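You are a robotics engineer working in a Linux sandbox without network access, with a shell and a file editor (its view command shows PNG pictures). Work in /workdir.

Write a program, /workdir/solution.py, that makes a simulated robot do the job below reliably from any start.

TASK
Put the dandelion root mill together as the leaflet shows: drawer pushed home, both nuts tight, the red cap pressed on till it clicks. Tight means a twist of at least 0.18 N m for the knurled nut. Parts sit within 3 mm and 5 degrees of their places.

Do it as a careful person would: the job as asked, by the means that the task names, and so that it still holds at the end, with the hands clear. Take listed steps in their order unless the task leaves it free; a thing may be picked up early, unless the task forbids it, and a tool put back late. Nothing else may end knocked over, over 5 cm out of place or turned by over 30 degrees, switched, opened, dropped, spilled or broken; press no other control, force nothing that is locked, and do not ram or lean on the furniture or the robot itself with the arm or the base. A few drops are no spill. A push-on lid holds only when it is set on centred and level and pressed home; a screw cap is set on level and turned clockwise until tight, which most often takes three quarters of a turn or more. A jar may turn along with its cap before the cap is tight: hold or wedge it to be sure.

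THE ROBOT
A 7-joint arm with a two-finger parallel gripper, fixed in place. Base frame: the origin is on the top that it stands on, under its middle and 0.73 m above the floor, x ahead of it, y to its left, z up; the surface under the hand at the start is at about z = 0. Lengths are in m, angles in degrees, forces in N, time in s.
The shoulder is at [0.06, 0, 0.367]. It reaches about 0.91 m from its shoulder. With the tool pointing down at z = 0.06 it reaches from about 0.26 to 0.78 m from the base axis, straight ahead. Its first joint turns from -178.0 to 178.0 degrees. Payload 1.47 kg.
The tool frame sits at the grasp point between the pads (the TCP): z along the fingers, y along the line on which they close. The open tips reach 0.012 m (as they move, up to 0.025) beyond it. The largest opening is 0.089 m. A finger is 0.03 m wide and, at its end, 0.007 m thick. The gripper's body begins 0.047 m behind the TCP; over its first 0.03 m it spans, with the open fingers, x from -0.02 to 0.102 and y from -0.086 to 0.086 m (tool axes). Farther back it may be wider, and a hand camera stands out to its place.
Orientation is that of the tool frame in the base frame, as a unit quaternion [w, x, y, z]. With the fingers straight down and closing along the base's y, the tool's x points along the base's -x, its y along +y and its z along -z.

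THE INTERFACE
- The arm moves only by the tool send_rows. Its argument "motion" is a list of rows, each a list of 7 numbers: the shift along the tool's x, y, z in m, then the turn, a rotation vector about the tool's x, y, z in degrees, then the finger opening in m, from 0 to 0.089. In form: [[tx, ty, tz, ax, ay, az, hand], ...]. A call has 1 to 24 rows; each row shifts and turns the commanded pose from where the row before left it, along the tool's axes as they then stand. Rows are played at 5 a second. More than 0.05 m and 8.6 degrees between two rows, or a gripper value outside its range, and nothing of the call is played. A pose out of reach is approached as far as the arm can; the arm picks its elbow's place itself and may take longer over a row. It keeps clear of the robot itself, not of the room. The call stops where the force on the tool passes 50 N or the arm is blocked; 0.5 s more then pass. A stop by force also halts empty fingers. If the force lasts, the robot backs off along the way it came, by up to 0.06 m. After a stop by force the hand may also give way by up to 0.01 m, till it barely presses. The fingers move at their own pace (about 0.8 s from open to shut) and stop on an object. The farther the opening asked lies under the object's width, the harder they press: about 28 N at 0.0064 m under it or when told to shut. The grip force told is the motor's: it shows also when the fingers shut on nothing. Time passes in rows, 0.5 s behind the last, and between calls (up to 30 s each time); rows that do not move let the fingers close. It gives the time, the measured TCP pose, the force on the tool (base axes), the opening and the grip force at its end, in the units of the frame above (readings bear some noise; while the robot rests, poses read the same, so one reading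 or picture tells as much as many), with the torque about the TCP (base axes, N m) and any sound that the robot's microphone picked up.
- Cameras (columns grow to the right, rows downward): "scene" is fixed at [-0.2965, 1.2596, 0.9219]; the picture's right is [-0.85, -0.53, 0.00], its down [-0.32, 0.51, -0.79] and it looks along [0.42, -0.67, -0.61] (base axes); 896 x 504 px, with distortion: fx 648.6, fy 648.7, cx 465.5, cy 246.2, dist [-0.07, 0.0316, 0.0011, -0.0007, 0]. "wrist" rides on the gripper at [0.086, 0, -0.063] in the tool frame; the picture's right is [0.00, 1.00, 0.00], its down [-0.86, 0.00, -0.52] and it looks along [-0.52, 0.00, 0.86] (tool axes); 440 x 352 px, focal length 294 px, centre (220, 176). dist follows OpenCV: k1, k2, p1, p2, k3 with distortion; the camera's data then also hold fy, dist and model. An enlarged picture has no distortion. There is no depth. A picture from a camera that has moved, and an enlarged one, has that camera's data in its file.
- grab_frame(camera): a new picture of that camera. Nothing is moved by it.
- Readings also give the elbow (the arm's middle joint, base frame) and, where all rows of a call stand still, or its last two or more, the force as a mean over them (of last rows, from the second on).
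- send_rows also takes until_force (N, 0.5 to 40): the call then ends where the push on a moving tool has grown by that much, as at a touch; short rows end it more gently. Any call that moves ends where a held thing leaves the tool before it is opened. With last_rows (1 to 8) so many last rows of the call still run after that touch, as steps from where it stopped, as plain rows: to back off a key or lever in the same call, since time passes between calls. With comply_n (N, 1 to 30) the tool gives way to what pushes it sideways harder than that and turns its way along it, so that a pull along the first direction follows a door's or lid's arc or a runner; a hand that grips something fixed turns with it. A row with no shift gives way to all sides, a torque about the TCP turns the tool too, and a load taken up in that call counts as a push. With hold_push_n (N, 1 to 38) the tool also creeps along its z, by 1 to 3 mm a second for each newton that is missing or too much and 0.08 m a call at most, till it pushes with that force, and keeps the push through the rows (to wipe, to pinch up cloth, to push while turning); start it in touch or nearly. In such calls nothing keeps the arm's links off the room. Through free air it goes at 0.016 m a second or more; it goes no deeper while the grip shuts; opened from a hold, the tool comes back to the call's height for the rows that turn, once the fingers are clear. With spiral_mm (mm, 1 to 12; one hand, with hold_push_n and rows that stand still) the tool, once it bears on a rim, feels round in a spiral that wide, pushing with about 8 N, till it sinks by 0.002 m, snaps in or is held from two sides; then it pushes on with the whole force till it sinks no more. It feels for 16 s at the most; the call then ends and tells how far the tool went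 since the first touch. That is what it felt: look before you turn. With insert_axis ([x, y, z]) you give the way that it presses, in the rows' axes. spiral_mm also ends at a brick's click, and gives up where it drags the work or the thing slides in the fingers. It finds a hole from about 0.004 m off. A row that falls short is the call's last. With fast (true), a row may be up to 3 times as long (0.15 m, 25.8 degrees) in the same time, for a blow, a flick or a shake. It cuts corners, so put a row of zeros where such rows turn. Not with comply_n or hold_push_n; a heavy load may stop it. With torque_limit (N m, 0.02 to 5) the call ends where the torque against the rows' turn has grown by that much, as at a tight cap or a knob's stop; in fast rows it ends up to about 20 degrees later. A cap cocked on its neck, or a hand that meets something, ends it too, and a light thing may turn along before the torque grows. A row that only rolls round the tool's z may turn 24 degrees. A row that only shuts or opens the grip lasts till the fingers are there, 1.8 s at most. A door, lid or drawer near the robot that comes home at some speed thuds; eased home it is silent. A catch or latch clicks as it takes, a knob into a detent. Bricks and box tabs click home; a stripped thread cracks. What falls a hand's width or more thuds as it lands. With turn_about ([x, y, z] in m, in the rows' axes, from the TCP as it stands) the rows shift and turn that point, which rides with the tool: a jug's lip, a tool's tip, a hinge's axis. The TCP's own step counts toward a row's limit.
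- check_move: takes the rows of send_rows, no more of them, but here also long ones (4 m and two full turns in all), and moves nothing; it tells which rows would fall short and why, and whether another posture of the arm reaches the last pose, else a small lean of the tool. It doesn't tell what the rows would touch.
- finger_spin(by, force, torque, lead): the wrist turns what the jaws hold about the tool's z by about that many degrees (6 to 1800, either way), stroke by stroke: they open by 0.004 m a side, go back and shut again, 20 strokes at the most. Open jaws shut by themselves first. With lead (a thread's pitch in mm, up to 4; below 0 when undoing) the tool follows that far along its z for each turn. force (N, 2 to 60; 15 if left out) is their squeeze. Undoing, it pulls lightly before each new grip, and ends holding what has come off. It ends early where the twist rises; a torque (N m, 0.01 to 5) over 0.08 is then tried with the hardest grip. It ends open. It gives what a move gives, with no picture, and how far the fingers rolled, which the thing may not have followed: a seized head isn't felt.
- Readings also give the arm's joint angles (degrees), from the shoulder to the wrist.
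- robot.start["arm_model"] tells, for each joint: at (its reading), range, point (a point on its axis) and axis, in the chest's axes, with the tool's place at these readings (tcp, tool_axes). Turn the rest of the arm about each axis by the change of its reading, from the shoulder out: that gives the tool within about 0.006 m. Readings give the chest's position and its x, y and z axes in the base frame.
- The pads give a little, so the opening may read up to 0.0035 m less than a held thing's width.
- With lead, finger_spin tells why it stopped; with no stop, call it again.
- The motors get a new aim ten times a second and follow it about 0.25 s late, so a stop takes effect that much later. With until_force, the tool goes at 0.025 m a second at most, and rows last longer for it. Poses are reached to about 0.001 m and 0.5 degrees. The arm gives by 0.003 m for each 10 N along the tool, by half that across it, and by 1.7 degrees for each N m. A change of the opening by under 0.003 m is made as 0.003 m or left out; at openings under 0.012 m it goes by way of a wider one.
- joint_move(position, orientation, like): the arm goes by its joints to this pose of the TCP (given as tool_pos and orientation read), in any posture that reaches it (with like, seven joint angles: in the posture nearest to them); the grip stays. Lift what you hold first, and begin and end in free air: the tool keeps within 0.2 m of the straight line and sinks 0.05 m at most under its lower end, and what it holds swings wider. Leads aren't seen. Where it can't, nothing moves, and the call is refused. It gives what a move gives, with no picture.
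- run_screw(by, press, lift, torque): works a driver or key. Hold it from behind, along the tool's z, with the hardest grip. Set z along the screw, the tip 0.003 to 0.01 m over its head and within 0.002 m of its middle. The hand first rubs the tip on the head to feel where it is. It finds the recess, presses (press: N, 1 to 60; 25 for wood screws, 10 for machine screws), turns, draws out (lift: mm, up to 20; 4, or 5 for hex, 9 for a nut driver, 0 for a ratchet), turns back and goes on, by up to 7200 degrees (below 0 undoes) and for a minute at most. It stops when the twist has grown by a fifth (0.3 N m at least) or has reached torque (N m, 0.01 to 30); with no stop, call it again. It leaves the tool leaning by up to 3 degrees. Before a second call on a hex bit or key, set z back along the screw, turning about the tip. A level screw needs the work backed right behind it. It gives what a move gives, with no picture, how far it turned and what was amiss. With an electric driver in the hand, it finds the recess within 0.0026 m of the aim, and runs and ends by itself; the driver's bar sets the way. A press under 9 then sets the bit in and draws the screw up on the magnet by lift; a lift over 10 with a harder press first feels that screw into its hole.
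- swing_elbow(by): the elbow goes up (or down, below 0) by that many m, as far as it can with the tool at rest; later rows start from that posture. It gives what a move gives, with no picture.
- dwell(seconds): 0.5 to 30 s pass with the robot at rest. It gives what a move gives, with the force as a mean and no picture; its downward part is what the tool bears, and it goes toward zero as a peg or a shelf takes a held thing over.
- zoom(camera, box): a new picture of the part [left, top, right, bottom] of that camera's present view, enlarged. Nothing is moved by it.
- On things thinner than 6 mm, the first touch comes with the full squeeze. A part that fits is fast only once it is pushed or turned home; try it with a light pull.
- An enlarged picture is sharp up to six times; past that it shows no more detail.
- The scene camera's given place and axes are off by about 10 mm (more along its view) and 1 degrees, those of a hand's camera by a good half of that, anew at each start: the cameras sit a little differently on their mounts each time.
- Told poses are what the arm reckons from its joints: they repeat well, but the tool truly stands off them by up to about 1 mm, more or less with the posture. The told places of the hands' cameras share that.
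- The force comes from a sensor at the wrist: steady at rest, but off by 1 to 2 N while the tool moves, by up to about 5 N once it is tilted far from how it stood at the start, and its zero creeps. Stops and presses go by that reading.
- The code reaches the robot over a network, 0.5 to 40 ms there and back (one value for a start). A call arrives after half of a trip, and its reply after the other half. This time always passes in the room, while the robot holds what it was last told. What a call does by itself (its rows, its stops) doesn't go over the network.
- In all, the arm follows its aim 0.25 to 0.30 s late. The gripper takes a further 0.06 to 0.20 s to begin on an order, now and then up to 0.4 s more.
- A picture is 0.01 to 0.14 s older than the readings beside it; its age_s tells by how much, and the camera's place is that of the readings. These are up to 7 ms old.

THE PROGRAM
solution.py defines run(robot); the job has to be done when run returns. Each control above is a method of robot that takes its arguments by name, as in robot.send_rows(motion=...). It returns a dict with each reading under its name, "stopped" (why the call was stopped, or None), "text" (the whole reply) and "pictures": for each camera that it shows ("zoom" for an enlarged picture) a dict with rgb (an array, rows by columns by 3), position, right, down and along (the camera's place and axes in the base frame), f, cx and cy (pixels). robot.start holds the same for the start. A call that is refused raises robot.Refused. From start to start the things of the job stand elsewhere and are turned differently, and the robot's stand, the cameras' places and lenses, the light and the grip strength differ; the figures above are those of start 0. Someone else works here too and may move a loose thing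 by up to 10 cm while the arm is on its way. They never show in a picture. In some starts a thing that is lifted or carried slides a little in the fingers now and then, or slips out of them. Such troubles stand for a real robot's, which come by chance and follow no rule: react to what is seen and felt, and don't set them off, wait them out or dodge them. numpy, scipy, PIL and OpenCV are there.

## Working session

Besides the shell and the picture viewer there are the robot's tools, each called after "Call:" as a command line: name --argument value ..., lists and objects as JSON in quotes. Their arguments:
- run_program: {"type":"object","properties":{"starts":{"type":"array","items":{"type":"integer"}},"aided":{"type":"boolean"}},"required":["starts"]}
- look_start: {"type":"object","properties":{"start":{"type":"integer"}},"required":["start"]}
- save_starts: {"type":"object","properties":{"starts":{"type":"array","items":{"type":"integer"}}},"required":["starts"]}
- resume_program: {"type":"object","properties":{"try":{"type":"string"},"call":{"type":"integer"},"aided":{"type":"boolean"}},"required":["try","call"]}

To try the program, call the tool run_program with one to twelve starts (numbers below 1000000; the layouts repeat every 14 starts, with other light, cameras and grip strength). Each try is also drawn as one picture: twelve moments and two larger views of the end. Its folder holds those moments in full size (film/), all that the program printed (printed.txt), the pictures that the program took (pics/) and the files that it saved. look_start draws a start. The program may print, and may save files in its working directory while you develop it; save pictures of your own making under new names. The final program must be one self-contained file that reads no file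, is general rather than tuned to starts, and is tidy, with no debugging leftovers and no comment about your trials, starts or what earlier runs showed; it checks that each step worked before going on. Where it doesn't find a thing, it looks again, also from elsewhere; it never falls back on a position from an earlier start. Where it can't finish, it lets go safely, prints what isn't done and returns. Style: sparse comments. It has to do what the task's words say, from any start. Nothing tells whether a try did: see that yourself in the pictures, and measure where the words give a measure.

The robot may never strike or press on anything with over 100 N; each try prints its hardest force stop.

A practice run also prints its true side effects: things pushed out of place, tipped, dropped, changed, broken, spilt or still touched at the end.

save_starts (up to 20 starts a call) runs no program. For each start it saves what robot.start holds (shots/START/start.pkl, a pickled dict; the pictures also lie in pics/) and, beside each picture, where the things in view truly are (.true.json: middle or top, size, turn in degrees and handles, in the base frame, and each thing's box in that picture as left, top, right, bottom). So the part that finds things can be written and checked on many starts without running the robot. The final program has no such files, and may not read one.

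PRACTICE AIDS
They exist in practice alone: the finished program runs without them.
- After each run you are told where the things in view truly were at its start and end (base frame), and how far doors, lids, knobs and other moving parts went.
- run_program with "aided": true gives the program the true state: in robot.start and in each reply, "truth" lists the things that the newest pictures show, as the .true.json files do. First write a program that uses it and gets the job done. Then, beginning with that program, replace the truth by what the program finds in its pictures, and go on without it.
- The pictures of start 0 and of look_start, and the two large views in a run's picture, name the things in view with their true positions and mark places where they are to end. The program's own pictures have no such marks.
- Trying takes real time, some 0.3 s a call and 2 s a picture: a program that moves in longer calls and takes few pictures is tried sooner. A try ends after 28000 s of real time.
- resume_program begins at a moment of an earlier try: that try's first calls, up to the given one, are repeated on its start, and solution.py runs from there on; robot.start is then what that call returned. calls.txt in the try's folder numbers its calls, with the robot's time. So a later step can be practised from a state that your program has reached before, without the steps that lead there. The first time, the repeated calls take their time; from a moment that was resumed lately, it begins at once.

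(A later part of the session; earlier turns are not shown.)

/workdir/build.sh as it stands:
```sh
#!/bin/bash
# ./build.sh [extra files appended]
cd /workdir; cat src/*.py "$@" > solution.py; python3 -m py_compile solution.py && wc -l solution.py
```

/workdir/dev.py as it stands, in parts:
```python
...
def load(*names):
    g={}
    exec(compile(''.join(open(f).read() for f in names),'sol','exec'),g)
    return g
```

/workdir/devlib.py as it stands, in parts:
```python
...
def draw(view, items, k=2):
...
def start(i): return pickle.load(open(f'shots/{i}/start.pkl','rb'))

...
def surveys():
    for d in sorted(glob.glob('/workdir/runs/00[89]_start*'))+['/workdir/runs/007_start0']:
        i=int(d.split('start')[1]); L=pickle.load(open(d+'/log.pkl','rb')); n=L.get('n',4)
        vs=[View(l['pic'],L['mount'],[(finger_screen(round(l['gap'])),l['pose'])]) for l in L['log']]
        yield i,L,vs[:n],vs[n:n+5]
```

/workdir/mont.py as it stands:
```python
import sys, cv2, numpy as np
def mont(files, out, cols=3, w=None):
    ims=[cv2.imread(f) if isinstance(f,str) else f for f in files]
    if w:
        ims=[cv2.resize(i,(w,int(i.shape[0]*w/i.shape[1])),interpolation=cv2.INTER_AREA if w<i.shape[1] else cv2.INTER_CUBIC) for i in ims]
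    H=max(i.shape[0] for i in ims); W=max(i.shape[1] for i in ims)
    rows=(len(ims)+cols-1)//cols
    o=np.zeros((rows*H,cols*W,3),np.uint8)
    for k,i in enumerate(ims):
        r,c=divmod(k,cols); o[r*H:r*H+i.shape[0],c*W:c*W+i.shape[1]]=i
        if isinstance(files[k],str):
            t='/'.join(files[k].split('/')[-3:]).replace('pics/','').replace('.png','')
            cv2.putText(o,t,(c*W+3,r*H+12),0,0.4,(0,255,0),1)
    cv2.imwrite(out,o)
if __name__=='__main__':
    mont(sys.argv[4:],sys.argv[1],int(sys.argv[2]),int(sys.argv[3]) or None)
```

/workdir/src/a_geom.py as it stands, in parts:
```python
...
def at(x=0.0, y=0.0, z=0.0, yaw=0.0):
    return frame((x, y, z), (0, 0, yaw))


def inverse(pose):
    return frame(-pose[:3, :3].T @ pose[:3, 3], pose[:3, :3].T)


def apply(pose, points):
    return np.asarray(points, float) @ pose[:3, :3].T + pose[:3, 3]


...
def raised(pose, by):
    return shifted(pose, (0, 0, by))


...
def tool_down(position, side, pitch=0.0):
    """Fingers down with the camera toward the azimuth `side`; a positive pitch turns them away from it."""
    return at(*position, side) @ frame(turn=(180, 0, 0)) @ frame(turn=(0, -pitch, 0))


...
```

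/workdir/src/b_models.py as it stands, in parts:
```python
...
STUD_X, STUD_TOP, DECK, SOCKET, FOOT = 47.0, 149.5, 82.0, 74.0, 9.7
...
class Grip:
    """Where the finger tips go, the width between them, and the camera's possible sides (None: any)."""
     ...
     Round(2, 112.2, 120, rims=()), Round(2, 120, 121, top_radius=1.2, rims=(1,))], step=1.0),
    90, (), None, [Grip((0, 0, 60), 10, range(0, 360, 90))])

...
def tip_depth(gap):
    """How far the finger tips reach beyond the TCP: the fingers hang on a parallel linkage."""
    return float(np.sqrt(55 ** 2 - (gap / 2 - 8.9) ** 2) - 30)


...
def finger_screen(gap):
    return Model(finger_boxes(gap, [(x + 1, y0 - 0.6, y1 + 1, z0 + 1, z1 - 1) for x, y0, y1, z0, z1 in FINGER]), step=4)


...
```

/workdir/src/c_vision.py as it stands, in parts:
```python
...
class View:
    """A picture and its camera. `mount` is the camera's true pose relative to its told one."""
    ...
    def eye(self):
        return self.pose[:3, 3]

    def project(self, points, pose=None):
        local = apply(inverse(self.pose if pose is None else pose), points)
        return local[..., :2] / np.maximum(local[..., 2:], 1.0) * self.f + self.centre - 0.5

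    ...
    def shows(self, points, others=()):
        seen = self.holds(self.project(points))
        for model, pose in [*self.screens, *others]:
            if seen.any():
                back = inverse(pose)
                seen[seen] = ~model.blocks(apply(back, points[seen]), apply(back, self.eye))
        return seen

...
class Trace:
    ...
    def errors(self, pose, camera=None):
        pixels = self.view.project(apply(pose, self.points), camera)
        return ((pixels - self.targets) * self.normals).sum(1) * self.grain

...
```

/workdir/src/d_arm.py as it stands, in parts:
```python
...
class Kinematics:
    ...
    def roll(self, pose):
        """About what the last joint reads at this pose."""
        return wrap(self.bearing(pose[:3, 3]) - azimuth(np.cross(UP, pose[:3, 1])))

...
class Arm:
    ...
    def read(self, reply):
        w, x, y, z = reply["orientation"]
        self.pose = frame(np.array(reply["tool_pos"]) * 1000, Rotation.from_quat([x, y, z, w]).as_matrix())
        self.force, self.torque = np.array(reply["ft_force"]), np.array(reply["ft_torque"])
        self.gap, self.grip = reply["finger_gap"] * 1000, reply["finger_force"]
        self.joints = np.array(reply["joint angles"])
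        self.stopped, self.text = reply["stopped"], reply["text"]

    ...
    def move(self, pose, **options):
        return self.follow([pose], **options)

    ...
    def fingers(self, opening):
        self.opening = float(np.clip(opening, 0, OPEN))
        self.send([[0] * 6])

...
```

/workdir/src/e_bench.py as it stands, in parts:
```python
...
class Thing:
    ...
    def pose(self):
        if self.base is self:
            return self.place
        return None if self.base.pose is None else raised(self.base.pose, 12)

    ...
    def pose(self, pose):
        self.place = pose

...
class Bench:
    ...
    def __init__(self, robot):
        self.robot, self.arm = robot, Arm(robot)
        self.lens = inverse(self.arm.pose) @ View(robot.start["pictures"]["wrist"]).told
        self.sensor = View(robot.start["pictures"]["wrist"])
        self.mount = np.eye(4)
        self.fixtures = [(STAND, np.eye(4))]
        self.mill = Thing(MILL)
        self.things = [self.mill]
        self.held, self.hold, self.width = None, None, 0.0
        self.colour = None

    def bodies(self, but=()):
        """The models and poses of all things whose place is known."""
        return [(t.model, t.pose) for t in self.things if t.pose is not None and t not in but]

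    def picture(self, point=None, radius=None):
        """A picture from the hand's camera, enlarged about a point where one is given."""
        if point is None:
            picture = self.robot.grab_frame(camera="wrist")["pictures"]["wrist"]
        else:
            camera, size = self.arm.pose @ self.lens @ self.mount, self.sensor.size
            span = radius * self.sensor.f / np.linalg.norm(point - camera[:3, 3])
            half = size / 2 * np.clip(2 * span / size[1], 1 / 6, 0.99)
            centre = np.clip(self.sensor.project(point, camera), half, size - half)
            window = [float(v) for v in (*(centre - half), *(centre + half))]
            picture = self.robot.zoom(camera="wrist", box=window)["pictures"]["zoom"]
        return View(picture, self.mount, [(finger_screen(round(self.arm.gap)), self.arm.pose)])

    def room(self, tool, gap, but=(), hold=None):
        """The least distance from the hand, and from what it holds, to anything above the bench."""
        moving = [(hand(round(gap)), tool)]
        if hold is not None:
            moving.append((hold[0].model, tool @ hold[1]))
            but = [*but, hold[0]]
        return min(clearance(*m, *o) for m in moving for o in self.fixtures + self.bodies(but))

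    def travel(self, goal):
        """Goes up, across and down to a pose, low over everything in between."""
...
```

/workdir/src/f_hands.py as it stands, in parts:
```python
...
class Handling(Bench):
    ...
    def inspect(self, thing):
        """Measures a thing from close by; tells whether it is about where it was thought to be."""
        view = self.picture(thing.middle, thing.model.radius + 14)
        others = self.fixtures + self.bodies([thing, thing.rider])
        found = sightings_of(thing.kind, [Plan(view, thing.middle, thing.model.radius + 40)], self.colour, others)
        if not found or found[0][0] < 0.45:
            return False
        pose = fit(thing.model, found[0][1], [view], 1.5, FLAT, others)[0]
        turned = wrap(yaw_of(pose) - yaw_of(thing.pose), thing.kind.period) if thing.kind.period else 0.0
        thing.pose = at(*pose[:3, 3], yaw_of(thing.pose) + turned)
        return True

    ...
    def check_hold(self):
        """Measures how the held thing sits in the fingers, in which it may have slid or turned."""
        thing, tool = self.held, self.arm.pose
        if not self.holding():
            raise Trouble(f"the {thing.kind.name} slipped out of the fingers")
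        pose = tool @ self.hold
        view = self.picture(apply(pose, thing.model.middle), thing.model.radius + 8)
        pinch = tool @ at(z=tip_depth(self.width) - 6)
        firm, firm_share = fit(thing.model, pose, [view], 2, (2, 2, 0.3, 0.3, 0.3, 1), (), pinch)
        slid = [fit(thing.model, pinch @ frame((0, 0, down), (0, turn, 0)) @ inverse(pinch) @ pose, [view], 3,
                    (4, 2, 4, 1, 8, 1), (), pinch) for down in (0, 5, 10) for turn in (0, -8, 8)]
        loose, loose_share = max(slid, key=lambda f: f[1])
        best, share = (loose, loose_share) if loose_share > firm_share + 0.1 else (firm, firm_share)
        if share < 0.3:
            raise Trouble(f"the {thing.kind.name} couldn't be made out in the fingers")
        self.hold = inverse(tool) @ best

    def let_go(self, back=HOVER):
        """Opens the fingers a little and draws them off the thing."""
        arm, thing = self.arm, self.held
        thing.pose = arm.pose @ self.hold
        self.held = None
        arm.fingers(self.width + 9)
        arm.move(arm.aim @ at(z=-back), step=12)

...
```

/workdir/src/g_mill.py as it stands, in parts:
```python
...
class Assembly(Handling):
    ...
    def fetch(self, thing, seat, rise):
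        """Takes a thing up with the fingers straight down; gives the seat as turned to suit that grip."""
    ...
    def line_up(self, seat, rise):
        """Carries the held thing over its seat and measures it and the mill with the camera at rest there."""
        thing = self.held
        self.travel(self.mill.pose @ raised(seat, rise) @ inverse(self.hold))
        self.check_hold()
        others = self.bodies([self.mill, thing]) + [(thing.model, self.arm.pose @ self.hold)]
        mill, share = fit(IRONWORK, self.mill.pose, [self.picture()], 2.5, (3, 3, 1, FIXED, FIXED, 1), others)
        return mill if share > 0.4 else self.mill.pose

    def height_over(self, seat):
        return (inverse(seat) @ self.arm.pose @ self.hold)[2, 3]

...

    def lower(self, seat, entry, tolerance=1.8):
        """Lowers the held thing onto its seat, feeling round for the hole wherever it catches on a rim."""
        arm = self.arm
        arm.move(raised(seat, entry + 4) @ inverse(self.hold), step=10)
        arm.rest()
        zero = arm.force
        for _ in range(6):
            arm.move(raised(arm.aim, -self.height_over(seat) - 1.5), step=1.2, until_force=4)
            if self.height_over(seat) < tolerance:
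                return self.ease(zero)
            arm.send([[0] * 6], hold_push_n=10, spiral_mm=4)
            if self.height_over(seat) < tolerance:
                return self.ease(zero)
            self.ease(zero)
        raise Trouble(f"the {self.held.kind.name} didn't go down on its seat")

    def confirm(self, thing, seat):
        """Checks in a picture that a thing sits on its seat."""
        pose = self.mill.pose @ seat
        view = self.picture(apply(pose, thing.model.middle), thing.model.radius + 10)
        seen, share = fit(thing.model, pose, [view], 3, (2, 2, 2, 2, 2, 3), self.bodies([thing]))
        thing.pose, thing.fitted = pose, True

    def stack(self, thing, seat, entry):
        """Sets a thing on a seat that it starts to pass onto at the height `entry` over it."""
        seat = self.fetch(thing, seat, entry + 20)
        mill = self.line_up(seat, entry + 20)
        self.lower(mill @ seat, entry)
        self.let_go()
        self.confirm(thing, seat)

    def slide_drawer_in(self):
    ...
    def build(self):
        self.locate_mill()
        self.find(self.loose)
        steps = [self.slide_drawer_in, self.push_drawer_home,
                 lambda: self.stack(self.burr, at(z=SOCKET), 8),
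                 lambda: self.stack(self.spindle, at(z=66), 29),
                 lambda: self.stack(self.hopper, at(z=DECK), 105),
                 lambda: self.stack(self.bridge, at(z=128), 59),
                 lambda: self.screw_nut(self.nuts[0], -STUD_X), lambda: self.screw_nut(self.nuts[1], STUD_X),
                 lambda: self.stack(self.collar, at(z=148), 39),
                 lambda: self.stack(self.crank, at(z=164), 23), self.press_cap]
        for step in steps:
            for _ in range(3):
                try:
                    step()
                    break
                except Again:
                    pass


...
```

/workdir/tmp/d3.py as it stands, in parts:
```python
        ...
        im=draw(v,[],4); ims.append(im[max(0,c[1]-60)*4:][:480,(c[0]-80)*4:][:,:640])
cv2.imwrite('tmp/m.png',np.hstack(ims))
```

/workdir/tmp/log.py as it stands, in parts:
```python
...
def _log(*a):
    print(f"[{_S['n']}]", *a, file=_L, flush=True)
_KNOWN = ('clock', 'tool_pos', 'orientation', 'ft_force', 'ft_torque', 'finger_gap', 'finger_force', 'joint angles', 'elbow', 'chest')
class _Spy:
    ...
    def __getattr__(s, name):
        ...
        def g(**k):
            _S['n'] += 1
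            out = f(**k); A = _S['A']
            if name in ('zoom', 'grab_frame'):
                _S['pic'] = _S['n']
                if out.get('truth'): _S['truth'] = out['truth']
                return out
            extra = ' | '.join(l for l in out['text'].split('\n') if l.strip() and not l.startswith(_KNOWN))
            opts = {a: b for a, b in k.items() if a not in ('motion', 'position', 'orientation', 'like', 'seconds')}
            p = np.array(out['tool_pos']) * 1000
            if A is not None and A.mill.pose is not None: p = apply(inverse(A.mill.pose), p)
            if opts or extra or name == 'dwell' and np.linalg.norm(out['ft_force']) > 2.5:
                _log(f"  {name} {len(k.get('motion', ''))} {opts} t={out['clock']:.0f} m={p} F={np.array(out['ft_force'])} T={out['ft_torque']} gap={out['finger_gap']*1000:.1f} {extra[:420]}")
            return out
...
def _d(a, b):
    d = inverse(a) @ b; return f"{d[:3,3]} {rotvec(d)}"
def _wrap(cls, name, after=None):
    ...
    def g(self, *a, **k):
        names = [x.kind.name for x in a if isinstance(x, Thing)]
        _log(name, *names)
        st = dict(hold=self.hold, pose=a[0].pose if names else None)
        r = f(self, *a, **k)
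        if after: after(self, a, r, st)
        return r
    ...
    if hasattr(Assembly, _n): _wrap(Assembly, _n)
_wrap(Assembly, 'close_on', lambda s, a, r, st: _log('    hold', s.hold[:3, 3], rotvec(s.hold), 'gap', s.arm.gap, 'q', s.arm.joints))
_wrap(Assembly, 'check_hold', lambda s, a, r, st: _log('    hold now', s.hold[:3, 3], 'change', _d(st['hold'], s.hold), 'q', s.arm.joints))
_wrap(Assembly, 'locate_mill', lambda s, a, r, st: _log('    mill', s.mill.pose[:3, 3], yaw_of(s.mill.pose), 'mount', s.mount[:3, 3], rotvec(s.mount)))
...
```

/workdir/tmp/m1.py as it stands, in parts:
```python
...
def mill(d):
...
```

Call:
run_program --starts '[3]'

```text
start 3: the program ran to its end; ended at 243 s after 117 calls; force stops 0; side effects: ml hopper is still touched; picture: runs/010_start3/film.png
truly, at the start (base frame, m): grounds drawer middle [0.25, 0.336, 0.024], turned 127.0 degrees; ring burr middle [0.571, 0.224, 0.011], turned -25.0 degrees; burr spindle middle [0.598, 0.385, 0.073], turned 1.0 degrees; mill hopper middle [0.303, 0.204, 0.023], turned -88.0 degrees; bearing bridge middle [0.578, 0.119, 0.01], turned 152.0 degrees; spacer collar middle [0.217, 0.494, 0.008], turned 68.0 degrees; mill crank middle [0.317, 0.493, 0.017], turned 175.0 degrees; knurled nut middle [0.38, 0.205, 0.008], turned 122.0 degrees; knurled nut middle [0.481, 0.207, 0.008], turned 30.0 degrees; spindle cap middle [0.136, 0.363, 0.009], turned -124.0 degrees
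truly, at the end (base frame, m): grounds drawer middle [0.421, 0.353, 0.034], turned 0.0 degrees; ring burr middle [0.42, 0.372, 0.085], turned 0.0 degrees; burr spindle middle [0.42, 0.372, 0.127], turned 98.0 degrees; mill hopper middle [0.303, 0.203, 0.031], turned -88.0 degrees; bearing bridge middle [0.578, 0.119, 0.01], turned 152.0 degrees; spacer collar middle [0.217, 0.494, 0.008], turned 68.0 degrees; mill crank middle [0.317, 0.493, 0.017], turned 175.0 degrees; knurled nut middle [0.38, 0.205, 0.008], turned 122.0 degrees; knurled nut middle [0.481, 0.207, 0.008], turned 30.0 degrees; spindle cap middle [0.136, 0.363, 0.009], turned -124.0 degrees; spindle holder middle [0.598, 0.384, 0.01], turned 1.0 degrees; lettuce sign middle [-0.025, 0.359, 0.038], turned 0.0 degrees; flower sign middle [-0.025, 0.415, 0.038], turned 0.0 degrees; sign holder middle [-0.055, 0.387, 0.01], turned 0.0 degrees; root sign middle [-0.085, 0.359, 0.038], turned 0.0 degrees; leaf sign middle [-0.085, 0.415, 0.038], turned 0.0 degrees
~~~~~~~~~~~^^
  File "solution.py", line 1321, in build
    step()
    ~~~~^^
  File "solution.py", line 1313, in <lambda>
    lambda: self.stack(self.hopper, at(z=DECK), 105),
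            ~~~~~~~~~~^^^^^^^^^^^^^^^^^^^^^^^^^^^^^^
  File "solution.py", line 1369, in g
    r = f(self, *a, **k)
  File "solution.py", line 1241, in stack
    seat = self.fetch(thing, seat, entry + 20)
  File "solution.py", line 1195, in fetch
    return self.seatings(thing, self.hold, self.width, seat, rise)[0]
           ~~~~~~~~~~~~~~~~~~~~~~~~~~~~~~~~~~~~~~~~~~~~~~~~~~~~~~~^^^
IndexError: list index out of range
```

```bash
cd /workdir && cut -c1-330 runs/010_start3/log.txt | head -70; wc -l src/*.py
```

```text
[0] locate_mill
[3]   send_rows 17 {} t=22 m=[ -8.5  20.9 244.8] F=[ 0.  -0.3 -0.3] T=[0.03, -0.02, 0.0] gap=88.9 joints allow a turn about the tool's z of: [40.0, -330.0]
[4]   swing_elbow 0 {'by': 0.3} t=23 m=[ -7.9  20.  244.6] F=[ 0.2 -0.5 -0.2] T=[0.06, 0.02, -0.01] gap=88.9 out of reach, approached as far as the arm can: row 1
[5]   dwell 0 {} t=24 m=[ -7.9  20.1 244.7] F=[ 0.2 -0.6 -0.3] T=[0.07, 0.02, -0.01] gap=88.9 mean force: [0.19, -0.55, -0.2]
[7]   send_rows 14 {} t=29 m=[ 58.9 -32.1 191.3] F=[ 0.5 -0.3  0. ] T=[0.05, 0.08, -0.01] gap=88.9 joints allow a turn about the tool's z of: [120.0, -270.0]
[8]   swing_elbow 0 {'by': 0.3} t=30 m=[ 58.5 -31.6 190.9] F=[ 0.1 -0.1 -0.1] T=[0.02, 0.03, -0.01] gap=88.9 out of reach, approached as far as the arm can: row 1
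[9]   dwell 0 {} t=31 m=[ 58.4 -31.8 190.5] F=[ 0.3 -0.3 -0.1] T=[0.04, 0.05, -0.02] gap=88.9 mean force: [0.38, -0.15, -0.09]
[11]   send_rows 11 {} t=36 m=[ -0.8  -1.9 276.6] F=[ 0.2 -0.2  0.5] T=[0.03, 0.04, 0.0] gap=88.9 joints allow a turn about the tool's z of: [150.0, -200.0]
[12]   dwell 0 {} t=37 m=[ -0.8  -1.9 276.5] F=[ 0.2 -0.2  0.4] T=[0.03, 0.05, 0.0] gap=88.9 mean force: [0.19, -0.2, 0.4]
[14]   send_rows 10 {} t=41 m=[  9.6  67.1 190.9] F=[ 0.2 -0.6  0.1] T=[0.1, 0.02, -0.03] gap=88.9 joints allow a turn about the tool's z of: [210.0, -170.0]
[15]   dwell 0 {} t=42 m=[  9.6  66.9 191.2] F=[ 0.1 -0.2  0. ] T=[0.03, 0.01, -0.03] gap=88.9 mean force: [0.12, -0.29, -0.05]
[17]   send_rows 11 {} t=46 m=[-14.8  12.3 236.3] F=[0.3 0.  0.1] T=[0.01, 0.04, -0.01] gap=88.9 joints allow a turn about the tool's z of: [280.0, -110.0]
[18]   swing_elbow 0 {'by': 0.3} t=47 m=[-15.5  12.5 235.9] F=[ 0.4 -0.3  0.4] T=[0.04, 0.06, -0.01] gap=88.9 out of reach, approached as far as the arm can: row 1
[19]   dwell 0 {} t=48 m=[-15.3  12.3 235.8] F=[ 0.4 -0.2  0.3] T=[0.02, 0.05, -0.01] gap=88.9 mean force: [0.41, -0.24, 0.32]
[20]     mill [421.  371.6   0.1] -0.102761097348429 mount [-0.2  0.6  6.7] [-0.5  0.   0.1]
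[20] find
[21]   send_rows 1 {} t=52 m=[ -8.9  25.9 235.7] F=[ 0.3 -0.1  0.2] T=[0.01, 0.05, -0.01] gap=0.0 mean force: [0.36, -0.15, 0.3] | joints allow a turn about the tool's z of: [290.0, -80.0]
[22]   send_rows 11 {} t=55 m=[-225.6 -150.7  334.8] F=[ 0.5 -0.2  0.4] T=[0.02, 0.04, -0.01] gap=0.0 joints allow a turn about the tool's z of: [200.0, -140.0]
[23]   dwell 0 {} t=56 m=[-225.8 -150.8  334.7] F=[ 0.6 -0.3  0.4] T=[0.03, 0.06, -0.01] gap=0.0 mean force: [0.58, -0.27, 0.29]
[25]   send_rows 9 {} t=58 m=[-225.5   89.3  335.9] F=[0.4 0.  0.1] T=[0.0, 0.02, 0.0] gap=0.0 joints allow a turn about the tool's z of: [280.0, -60.0]
[26]   dwell 0 {} t=60 m=[-225.2   88.9  336. ] F=[ 0.3 -0.1 -0.1] T=[0.02, 0.03, -0.01] gap=0.0 mean force: [0.31, -0.06, -0.05]
[28]   send_rows 10 {} t=62 m=[ 34.   36.1 335.1] F=[0.3 0.1 0.5] T=[-0.04, 0.01, 0.01] gap=0.0 joints allow a turn about the tool's z of: [290.0, -70.0]
[29]   dwell 0 {} t=63 m=[ 33.8  36.5 335. ] F=[0.2 0.  0.6] T=[-0.03, -0.01, 0.01] gap=0.0 mean force: [0.23, 0.05, 0.54]
[31]   send_rows 9 {} t=66 m=[  32.9 -194.6  335. ] F=[ 0.7 -0.1  0.2] T=[0.01, 0.09, 0.03] gap=0.0 joints allow a turn about the tool's z of: [290.0, -50.0]
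[32]   dwell 0 {} t=66 m=[  33.2 -194.1  335.1] F=[0.3 0.  0.3] T=[0.0, 0.04, 0.02] gap=0.0 mean force: [0.33, -0.14, 0.46]
[34]   send_rows 10 {} t=69 m=[ 291.  -126.1  334.9] F=[ 0.4 -0.1  0.2] T=[0.01, 0.05, 0.02] gap=0.0 joints allow a turn about the tool's z of: [270.0, -100.0]
[35]   dwell 0 {} t=70 m=[ 291.  -126.2  334.9] F=[ 0.2 -0.2  0.4] T=[0.01, 0.03, 0.01] gap=0.0 mean force: [0.32, -0.11, 0.38]
[36] slide_drawer_in
[37]   send_rows 17 {} t=99 m=[-156.9    2.1  137.8] F=[ 0.1  0.  -0.1] T=[0.0, 0.0, -0.01] gap=0.0 joints allow a turn about the tool's z of: [270.0, -150.0]
[38]   dwell 0 {} t=100 m=[-156.5    2.3  138.2] F=[0.  0.1 0. ] T=[0.0, -0.01, -0.01] gap=0.0 mean force: [0.04, 0.13, 0.03]
[39]   send_rows 1 {} t=102 m=[-156.5    2.3  138.2] F=[ 0.   0.2 -0.1] T=[-0.02, -0.02, -0.01] gap=59.7 mean force: [-0.01, 0.15, 0.01] | joints allow a turn about the tool's z of: [270.0, -150.0]
[40]     fit inspect pic 40: [ 0.1 -0.   0.1] [-0.  0.  0.] share 0.60
[40] close_on drawer
[41]   send_rows 1 {} t=104 m=[-156.5    2.3  138.1] F=[ 0.   0.3 -0.1] T=[-0.03, -0.01, -0.01] gap=25.7 mean force: [0.04, 0.19, 0.0] | joints allow a turn about the tool's z of: [270.0, -150.0]
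[42]   send_rows 4 {} t=105 m=[-156.6   -0.9   88.6] F=[ 0.1  0.2 -0.2] T=[-0.02, 0.01, -0.01] gap=25.7 joints allow a turn about the tool's z of: [270.0, -150.0]
[43]   send_rows 12 {'until_force': 5} t=108 m=[-157.    -0.6   58.5] F=[ 0.   0.3 -0.1] T=[-0.03, 0.0, -0.01] gap=25.7 joints allow a turn about the tool's z of: [280.0, -160.0]
[44]   send_rows 1 {} t=110 m=[-156.7   -0.6   58.4] F=[ 0.1 -0.2  0. ] T=[-0.08, -0.05, -0.01] gap=10.9 mean force: [0.17, 0.14, 0.07] | joints allow a turn about the tool's z of: [280.0, -160.0]
[44]     hold [-20.3  -1.9  57.8] [-179.6   -0.1    0.1] gap 10.9 q [ 58.2  25.3   2.4 137.7  -4.5  16.8 -62.4]
[45]   send_rows 3 {} t=111 m=[-157.    -0.6   66.6] F=[ 0.   0.2 -1.1] T=[-0.01, -0.03, -0.02] gap=10.9 joints allow a turn about the tool's z of: [280.0, -160.0]
[46]   send_rows 24 {} t=116 m=[  20.  -144.   147.6] F=[-0.4  0.1 -1.6] T=[-0.06, -0.08, -0.02] gap=10.9 joints allow a turn about the tool's z of: [180.0, -220.0]
[47]   send_rows 1 {} t=117 m=[  20.2 -143.5  124. ] F=[-0.3  0.  -1.3] T=[-0.03, -0.06, -0.01] gap=10.9 joints allow a turn about the tool's z of: [180.0, -250.0]
[48]   dwell 0 {} t=118 m=[  20.1 -143.3  124.3] F=[ 0.   0.1 -1.2] T=[-0.05, -0.03, -0.01] gap=10.9 mean force: [-0.1, 0.08, -1.11]
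[48] check_hold
[49]     fit check_hold pic 49: [ 1.5 -0.5  0. ] [ 0.1 -0.1 -0.3] share 0.67
[49]     hold now [-18.7  -1.4  57.8] change [ 1.5 -0.5  0. ] [ 0.1 -0.1 -0.3] q [ 52.   18.8 -19.1 131.7   2.3  33.5  31.5]
[50]     fit line_up pic 50: [ 0.4 -0.2  0.1] [-0.   0.   0.1] share 1.00
[51]   send_rows 10 {'until_force': 5} t=121 m=[  20.3 -143.6   84.2] F=[ 0.1  0.4 -1.1] T=[-0.11, -0.01, 0.01] gap=10.9 joints allow a turn about the tool's z of: [180.0, -250.0]
[52]   send_rows 24 {'until_force': 6} t=126 m=[ 19.7 -91.4  70.8] F=[-0.3 -0.1 -1.2] T=[-0.05, 0.0, 0.01] gap=11.3 joints allow a turn about the tool's z of: [180.0, -250.0]
[53]   send_rows 1 {'until_force': 6} t=127 m=[ 19.9 -89.7  69.5] F=[ 0.3  0.  -1.1] T=[-0.04, 0.02, 0.0] gap=11.3 joints allow a turn about the tool's z of: [180.0, -250.0]
[54]   send_rows 4 {'until_force': 3} t=129 m=[ 19.7 -89.3  68.2] F=[ 0.4 -0.2  0.2] T=[0.01, 0.04, -0.03] gap=10.9 joints allow a turn about the tool's z of: [180.0, -250.0] | stopped in row 4: the force on the tool changed by as much as was asked; the commanded pose now lies on the row's line, as far along as the tool got
[54] let_go
[55]   send_rows 1 {} t=130 m=[ 19.8 -89.2  68.2] F=[ 0.4 -0.1 -0.5] T=[0.01, 0.04, -0.02] gap=20.3 mean force: [0.4, -0.2, -0.27] | joints allow a turn about the tool's z of: [180.0, -250.0]
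[56]   send_rows 7 {} t=132 m=[ 19.5 -89.5 147.8] F=[0.2 0.3 0.2] T=[-0.05, 0.02, -0.01] gap=20.3 joints allow a turn about the tool's z of: [180.0, -250.0]
[56] push_drawer_home
[57]   send_rows 1 {} t=133 m=[ 20.2 -88.4 148. ] F=[ 0.1 -0.1 -0.1] T=[0.01, 0.0, -0.02] gap=0.0 mean force: [0.12, 0.1, -0.03] | joints allow a turn about the tool's z of: [180.0, -250.0]
[58]   send_rows 17 {} t=137 m=[   0.2 -145.8   84.5] F=[ 0.2  0.2 -0.1] T=[-0.03, 0.01, -0.01] gap=0.0 joints allow a turn about the tool's z of: [100.0, -340.0]
[59]   dwell 0 {} t=138 m=[  -0.2 -146.2   84.6] F=[ 0.2  0.2 -0.1] T=[-0.02, 0.02, -0.02] gap=0.0 mean force: [0.27, 0.07, -0.1]
[60]   send_rows 8 {'until_force': 5} t=140 m=[  -0.2 -145.6   54.1] F=[ 0.3 -0.3  0. ] T=[0.04, 0.02, -0.01] gap=0.0 joints allow a turn about the tool's z of: [100.0, -340.0]
[61]   send_rows 13 {'until_force': 30} t=143 m=[ -0.1 -96.3  53.5] F=[ 0.  -0.2  0. ] T=[0.03, -0.02, -0.01] gap=0.0 joints allow a turn about the tool's z of: [90.0, -350.0]
[62]   send_rows 12 {'until_force': 12} t=146 m=[  0.1 -92.2  53.1] F=[ 0.  -9.   1.7] T=[-0.13, 0.02, -0.01] gap=0.0 joints allow a turn about the tool's z of: [90.0, -350.0]
[63]   dwell 0 {} t=147 m=[  0.1 -92.2  53.1] F=[ 0.  -9.   1.7] T=[-0.13, 0.02, -0.01] gap=0.0 mean force: [0.11, -9.04, 1.67]
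[64]   send_rows 8 {} t=149 m=[  -0.7 -115.6  124.2] F=[ 0.6 -0.2  0.2] T=[0.04, 0.07, -0.02] gap=0.0 joints allow a turn about the tool's z of: [90.0, -340.0]
[65]     fit confirm pic 65: [ 1.  -0.4 -0.7] [-3.1 -0.2 -0.2] share 0.73
[65] stack ring burr
[66]   send_rows 18 {} t=154 m=[ 150.7 -146.7  114.4] F=[ 0.4  0.  -0.1] T=[0.02, 0.05, -0.02] gap=0.0 joints allow a turn about the tool's z of: [190.0, -230.0]
[67]   dwell 0 {} t=155 m=[ 150.5 -147.1  114.4] F=[ 0.2 -0.1 -0.3] T=[0.02, 0.02, -0.02] gap=0.0 mean force: [0.23, -0.09, -0.25]
[68]   send_rows 1 {} t=156 m=[ 150.4 -147.   114.3] F=[ 0.3  0.  -0.2] T=[0.01, 0.03, -0.02] gap=60.5 mean force: [0.23, -0.1, -0.24] | joints allow a turn about the tool's z of: [190.0, -230.0]
[69]     fit inspect pic 69: [ 0.  -0.   0.1] [ 0. -0.  0.] share 0.94
[69] close_on ring burr
[70]   send_rows 1 {} t=157 m=[ 150.4 -147.   114.2] F=[ 0.2 -0.2 -0.2] T=[0.02, 0.02, -0.02] gap=54.2 mean force: [0.27, -0.15, -0.23] | joints allow a turn about the tool's z of: [190.0, -230.0]
  221 src/a_geom.py
  142 src/b_models.py
  300 src/c_vision.py
  131 src/d_arm.py
  200 src/e_bench.py
  161 src/f_hands.py
  177 src/g_mill.py
 1332 total
```

```bash
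cd /workdir && python3 - <<'EOF'
p='/workdir/tmp/log.py'; s=open(p).read()
s=s.replace("'elbow', 'chest')","'elbow', 'chest', 'joints allow', 'mean force', 'out of reach, approached as far as the arm can: row 1')")
old=s[s.index("            if opts or extra or name == 'dwell'"):s.index("            return out\n        return g")]
new='''            for a, b in (('the force on the tool changed by as much as was asked', 'FORCE'), ("; the commanded pose now lies on the row's line, as far along as the tool got", '')):
                extra = extra.replace(a, b)
            F = np.array(out['ft_force'])
            if A is not None and A.mill.pose is not None: F = F @ A.mill.pose[:3, :3]
            if name != 'swing_elbow' and (set(opts) - {'until_force'} or extra or np.linalg.norm(F) > 2.5):
                _log(f"  {name[:6]}{len(k.get('motion', '')) or ''} {','.join(f'{a[:5]}={b}' for a, b in opts.items())} m={p} F={F} Tz={out['ft_torque'][2]} g={out['finger_gap']*1000:.1f} {extra[:420]}")
'''
s=s.replace(old,new)
s=s.replace("""    print(f"[{_S['n']}]", *a, file=_L, flush=True)""","""    print(_re.sub(r'(?<=\\S) +', ' ', ' '.join(map(str, (_S['n'], *a)))).replace('[ ', '[').replace(' ]', ']').replace('-0. ', '0 ').replace('-0.]', '0]').replace('0. ', '0 ').replace('0.]', '0]'), file=_L, flush=True)""")
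s=s.replace("""'gap', s.arm.gap, 'q', s.arm.joints)""","""'gap', round(s.arm.gap, 1), 'q', s.arm.joints[[2, 6]])""")
s=s.replace("""_wrap(Assembly, 'check_hold', lambda s, a, r, st: _log('    hold now', s.hold[:3, 3], 'change', _d(st['hold'], s.hold), 'q', s.arm.joints))""","""_wrap(Assembly, 'check_hold', lambda s, a, r, st: _log('    hold', s.hold[:3, 3], 'change', _d(st['hold'], s.hold), 'q', s.arm.joints[[2, 6]]))""")
s=s.replace("        _log(name, *names)\n","        if name not in ('check_hold', 'let_go', 'lower', 'close_on'): _log(name, *names)\n")
open(p,'w').write(s)
EOF
sed -n '70,$p' runs/010_start3/log.txt | sed 's/ | joints allow.*\]//; s/joints allow[^|]*//; s/mean force[^|]*//; s/  */ /g' | grep -v 'send_rows [0-9]* {} \|dwell' | cut -c1-260 | head -40
```

```text
[72] send_rows 12 {'until_force': 5} t=162 m=[ 151.1 -147.9 34.2] F=[ 0.4 -0.2 -0.3] T=[0.03, 0.04, -0.01] gap=54.2 
[73] hold [ 0.4 -0. 33.9] [-173.7 46.5 0.5] gap 40.2 q [ 32.3 45.3 -8.9 104.7 12. 31.2 10.6]
[76] check_hold
[77] fit check_hold pic 77: [-0.9 -0.8 -0.4] [0.1 0.1 0. ] share 0.97
[77] hold now [ 0. 1.1 34.3] change [-0.9 -0.8 -0.4] [0.1 0.1 0. ] q [ 47.7 25.9 -1.8 116.6 0.9 38.1 15.5]
[78] fit line_up pic 78: [ 0.3 -0.2 0. ] [-0. 0. -0.] share 0.79
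[78] lower
[81] send_rows 12 {'until_force': 4} t=174 m=[ -0.3 1.3 108.5] F=[ 0.4 -0.1 0.3] T=[-0.02, 0.05, -0.03] gap=40.2 | stopped in row 12: the force on the tool changed by as much as was asked; the commanded pose now lies on the row's line, as far along as the tool
[82] let_go
[85] fit confirm pic 85: [ 0.4 -0.2 0.7] [ 0. -0.1 -0.2] share 0.93
[85] stack spindle
[89] fit inspect pic 89: [-0. 0. -0.2] [ 0. -0. -0.] share 0.77
[89] close_on spindle
[92] send_rows 24 {'until_force': 5} t=190 m=[177.6 13.2 104.9] F=[ 0.2 -0.1 0.1] T=[0.01, 0.02, -0.02] gap=23.8 
[93] send_rows 4 {'until_force': 5} t=191 m=[177.2 13.2 94.4] F=[ 0.3 -0.2 -0.1] T=[0.03, 0.04, -0.02] gap=23.8 
[94] hold [-0.4 0.6 84.3] [-180. 0.1 -0.7] gap 10.1 q [40.9 54.5 -7.7 74.3 7.7 51.3 30.7]
[97] check_hold
[98] fit check_hold pic 98: [-1.4 -0.3 0.4] [-0.5 -0.1 0.1] share 0.55
[98] hold now [-0.8 0.8 81.4] change [-0.4 -0.3 2.9] [-0.3 1.4 0.1] q [ 38.3 18.5 8. 116.3 -3.5 44.9 -41. ]
[99] fit line_up pic 99: [-0. -0.2 -0.1] [ 0. 0. -0.1] share 0.79
[99] lower
[102] send_rows 24 {'until_force': 4} t=207 m=[ -0.6 -1.9 151.8] F=[ 0.3 -0.4 -0.9] T=[0.06, 0.02, 0.0] gap=10.1 
[103] send_rows 6 {'until_force': 4} t=209 m=[ -0.8 -1.3 149.7] F=[ 0.4 0.7 -0.1] T=[0.11, 0.05, 0.0] gap=10.1 | stopped in row 5: the force on the tool changed by as much as was asked; the commanded pose now lies on the row's line, as far along as the tool go
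[104] send_rows 1 {'hold_push_n': 10, 'spiral_mm': 4} t=226 m=[ -1.7 -0.6 146.8] F=[1.5 0.5 6.9] T=[-0.03, 0.04, -0.01] gap=10.1 
[105] let_go
[108] fit confirm pic 108: [0.2 0.6 0.2] [ 0.1 -0.3 5.4] share 0.70
[108] stack hopper
[112] fit inspect pic 112: [0. 0. 0.1] [ 0. -0. 0.2] share 0.87
[112] close_on hopper
[115] send_rows 12 {'until_force': 5} t=240 m=[-116.5 -167.6 56.7] F=[ 0.6 -0.5 0.3] T=[0.07, 0.08, -0.01] gap=73.7 
[116] hold [-0.3 0.1 56. ] [166.4 68.7 0. ] gap 59.3 q [ 34.3 15.4 3.5 158.3 -8.5 6.4 1.4]
[117] Traceback (most recent call last):
 File "solution.py", line 1400, in run
 _run(_Spy(robot))
 ~~~~^^^^^^^^^^^^^
 File "solution.py", line 1332, in run
 Assembly(robot).build()
 ~~~~~~~~~~~~~~~~~~~~~^^
 File "solution.py", line 1321, in build
 step()
```

```bash
cd /workdir && cat > show.py <<'EOF'
from devlib import *
# show.py run k pic[:b] ...   (b: draw the pose before the fit)
L=pickle.load(open(glob.glob(f'runs/{sys.argv[1]}*')[0]+'/log.pkl','rb')); k=float(sys.argv[2]); ims=[]
for a in sys.argv[3:]:
    n=int(a.split(':')[0]); r=[p for p in L['pics'] if p['n']==n][-1]
    m=globals()[r['model'][0]]; m=getattr(m,'model',m)
    v=View(r['pic'],r['mount'],[(finger_screen(round(r['gap'])),r['tool'])])
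    im=draw(v,[] if a.endswith(':n') else [(m,r['before' if a.endswith(':b') else 'after'])],k*440/v.size[0])
    cv2.putText(im,f"{n} {r['who']}",(4,14),0,0.5,(0,255,255),1); ims.append(cv2.resize(im,(int(440*k),int(352*k))))
c=max(1,min(len(ims),int(1400/(440*k))))
while len(ims)%c: ims.append(ims[0]*0)
cv2.imwrite('tmp/m.png',np.vstack([np.hstack(ims[i:i+c]) for i in range(0,len(ims),c)]))
EOF
./py show.py 010 1.05 49 77 89 98 98:n 108
```

```text
(no output)
```

View /workdir/tmp/m.png

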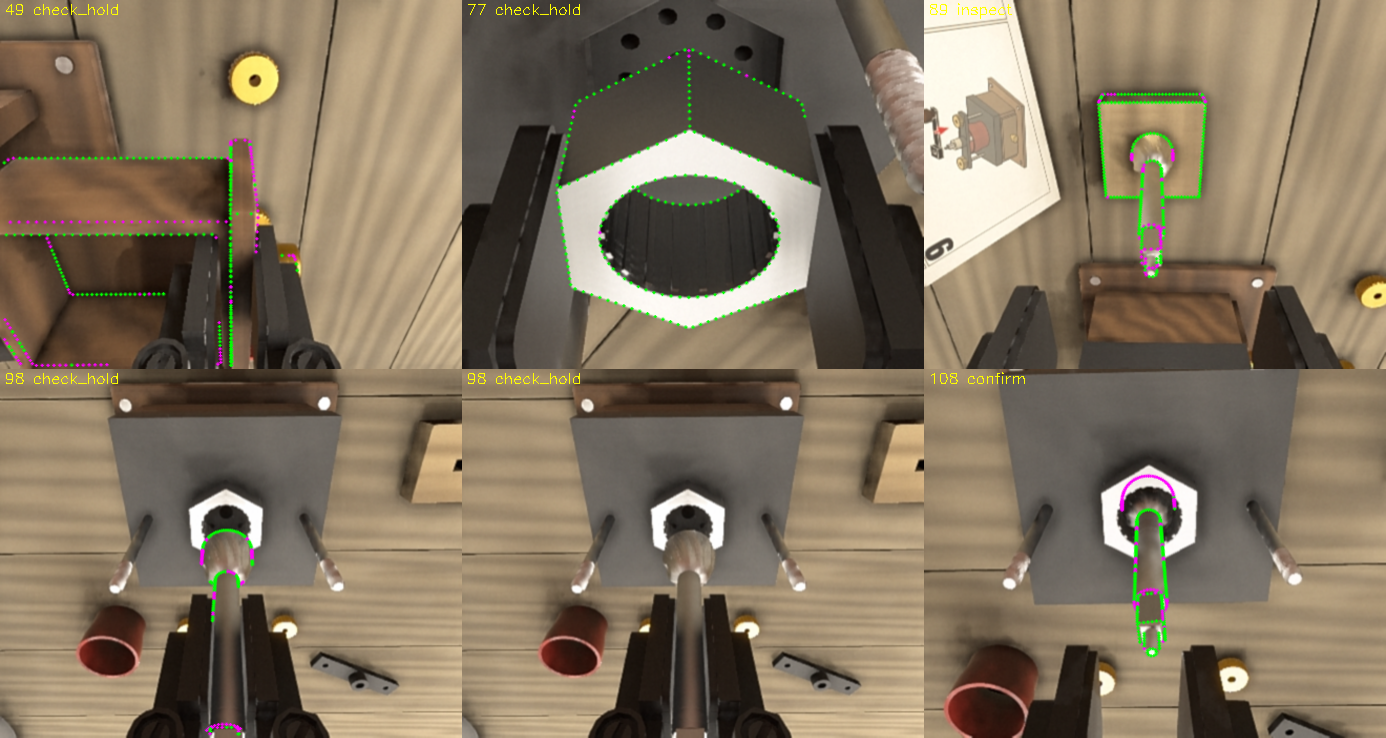

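```bash
cd /workdir && python3 - <<'EOF'
p='/workdir/src/e_bench.py'; s=open(p).read()
old=s[s.index('    def picture('):s.index('    def room(')]
new='''    def picture(self, model=None, pose=None, margin=0.0):
        """A picture from the hand's camera, enlarged about what shows of a model where one is given."""
        screens = [(finger_screen(round(self.arm.gap)), self.arm.pose)]
        self.sensor.told, self.sensor.screens = self.arm.pose @ self.lens, screens
        points = [] if model is None else apply(pose, model.cloud)[self.sensor.shows(apply(pose, model.cloud))]
        if len(points) < 5:
            return View(self.robot.grab_frame(camera="wrist")["pictures"]["wrist"], self.mount, screens)
        pixels, size = self.sensor.project(points), self.sensor.size
        span = np.ptp(pixels, axis=0) + 2 * margin * self.sensor.f / np.linalg.norm(points.mean(0) - self.sensor.eye)
        half = size / 2 * np.clip((span / size).max(), 1 / 6, 0.99)
        centre = np.clip((pixels.min(0) + pixels.max(0)) / 2, half, size - half)
        window = [float(v) for v in (*(centre - half), *(centre + half))]
        return View(self.robot.zoom(camera="wrist", box=window)["pictures"]["zoom"], self.mount, screens)

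'''
s=s.replace(old,new)
s=s.replace('''        self.lens = inverse(self.arm.pose) @ View(robot.start["pictures"]["wrist"]).told
        self.sensor = View(robot.start["pictures"]["wrist"])
        self.mount = np.eye(4)
''','''        self.mount = np.eye(4)
        self.sensor = View(robot.start["pictures"]["wrist"], self.mount)
        self.lens = inverse(self.arm.pose) @ self.sensor.told
''')
open(p,'w').write(s)
p='/workdir/src/f_hands.py'; s=open(p).read()
s=s.replace("self.picture(thing.middle, thing.model.radius + 14)","self.picture(thing.model, thing.pose, 16)")
s=s.replace("self.picture(apply(pose, thing.model.middle), thing.model.radius + 8)","self.picture(thing.model, pose, 12)")
open(p,'w').write(s)
p='/workdir/src/b_models.py'; s=open(p).read()
s=s.replace("[Grip((0, 0, 60), 10,","[Grip((0, 0, 78), 10,")
open(p,'w').write(s)
p='/workdir/src/g_mill.py'; s=open(p).read()
s=s.replace("self.picture(apply(pose, thing.model.middle), thing.model.radius + 10)","self.picture(thing.model, pose, 10)")
s=s.replace("def lower(self, seat, entry, tolerance=1.8):","def lower(self, seat, entry, tolerance=4):")
s=s.replace('''    def stack(self, thing, seat, entry):
        """Sets a thing on a seat that it starts to pass onto at the height `entry` over it."""
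        seat = self.fetch(thing, seat, entry + 20)
        mill = self.line_up(seat, entry + 20)
        self.lower(mill @ seat, entry)
        self.let_go()
        self.confirm(thing, seat)
''','''    def stack(self, thing, seat, entry, short=0.0):
        """Sets a thing on a seat that it starts to pass onto at the height `entry` over it."""
        seat = self.fetch(thing, raised(seat, short), entry + 20)
        mill = self.line_up(seat, entry + 20)
        self.lower(mill @ seat, entry)
        self.let_go()
        self.confirm(thing, raised(seat, -short))

    def square_up(self):
        """Squeezes the spindle's square, which turns it into line with the mill."""
        arm = self.arm
        tools = [self.mill.pose @ tool_down((0, 0, 167), side) @ at(z=-tip_depth(7)) for side in range(0, 360, 90)]
        tool = min(tools, key=lambda pose: abs(arm.chain.roll(pose)))
        arm.fingers(24)
        self.travel(raised(tool, 40))
        mill = self.measure_mill()
        arm.move(mill @ inverse(self.mill.pose) @ tool, step=4, until_force=5)
        arm.fingers(0)
        arm.fingers(24)
        arm.move(raised(arm.aim, 50), step=15)
''')
s=s.replace('''        thing = self.held
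        self.travel(self.mill.pose @ raised(seat, rise) @ inverse(self.hold))
        self.check_hold()
        others = self.bodies([self.mill, thing]) + [(thing.model, self.arm.pose @ self.hold)]
        mill, share''','''        self.travel(self.mill.pose @ raised(seat, rise) @ inverse(self.hold))
        self.check_hold()
        return self.measure_mill()

    def measure_mill(self):
        """The mill's pose as the camera shows it from here, which takes out the arm's own errors."""
        others = self.bodies([self.mill, self.held]) + ([(self.held.model, self.arm.pose @ self.hold)] if self.held else [])
        mill, share''')
s=s.replace("self.stack(self.hopper, at(z=DECK), 105)","self.stack(self.hopper, at(z=DECK), 100, 5)")
s=s.replace("lambda: self.stack(self.crank, at(z=164), 23)","self.square_up, lambda: self.stack(self.crank, at(z=164), 23)")
open(p,'w').write(s)
EOF
./build.sh tmp/log.py
```

```text
1427 solution.py
```

Call:
run_program --starts '[3]'

```text
start 3: the program ran to its end; ended at 748 s after 306 calls; force stops 0; side effects: none; picture: runs/011_start3/film.png
truly, at the start (base frame, m): grounds drawer middle [0.25, 0.336, 0.024], turned 127.0 degrees; ring burr middle [0.571, 0.224, 0.011], turned -25.0 degrees; burr spindle middle [0.598, 0.385, 0.073], turned 1.0 degrees; mill hopper middle [0.303, 0.204, 0.023], turned -88.0 degrees; bearing bridge middle [0.578, 0.119, 0.01], turned 152.0 degrees; spacer collar middle [0.217, 0.494, 0.008], turned 68.0 degrees; mill crank middle [0.317, 0.493, 0.017], turned 175.0 degrees; knurled nut middle [0.38, 0.205, 0.008], turned 122.0 degrees; knurled nut middle [0.481, 0.207, 0.008], turned 30.0 degrees; spindle cap middle [0.136, 0.363, 0.009], turned -124.0 degrees
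truly, at the end (base frame, m): grounds drawer middle [0.42, 0.353, 0.034], turned 0.0 degrees; ring burr middle [0.42, 0.372, 0.085], turned 0.0 degrees; burr spindle middle [0.419, 0.372, 0.127], turned 96.0 degrees; mill hopper middle [0.419, 0.371, 0.106], turned -87.0 degrees; bearing bridge middle [0.419, 0.372, 0.14], turned 179.0 degrees; spacer collar middle [0.418, 0.372, 0.158], turned 61.0 degrees; mill crank middle [0.458, 0.376, 0.181], turned 6.0 degrees; knurled nut middle [0.467, 0.372, 0.149], turned 70.0 degrees; knurled nut middle [0.373, 0.372, 0.143], turned 110.0 degrees; spindle holder middle [0.598, 0.385, 0.01], turned 1.0 degrees; mill leaflet middle [0.757, 0.564, 0.133], turned 6.0 degrees
```

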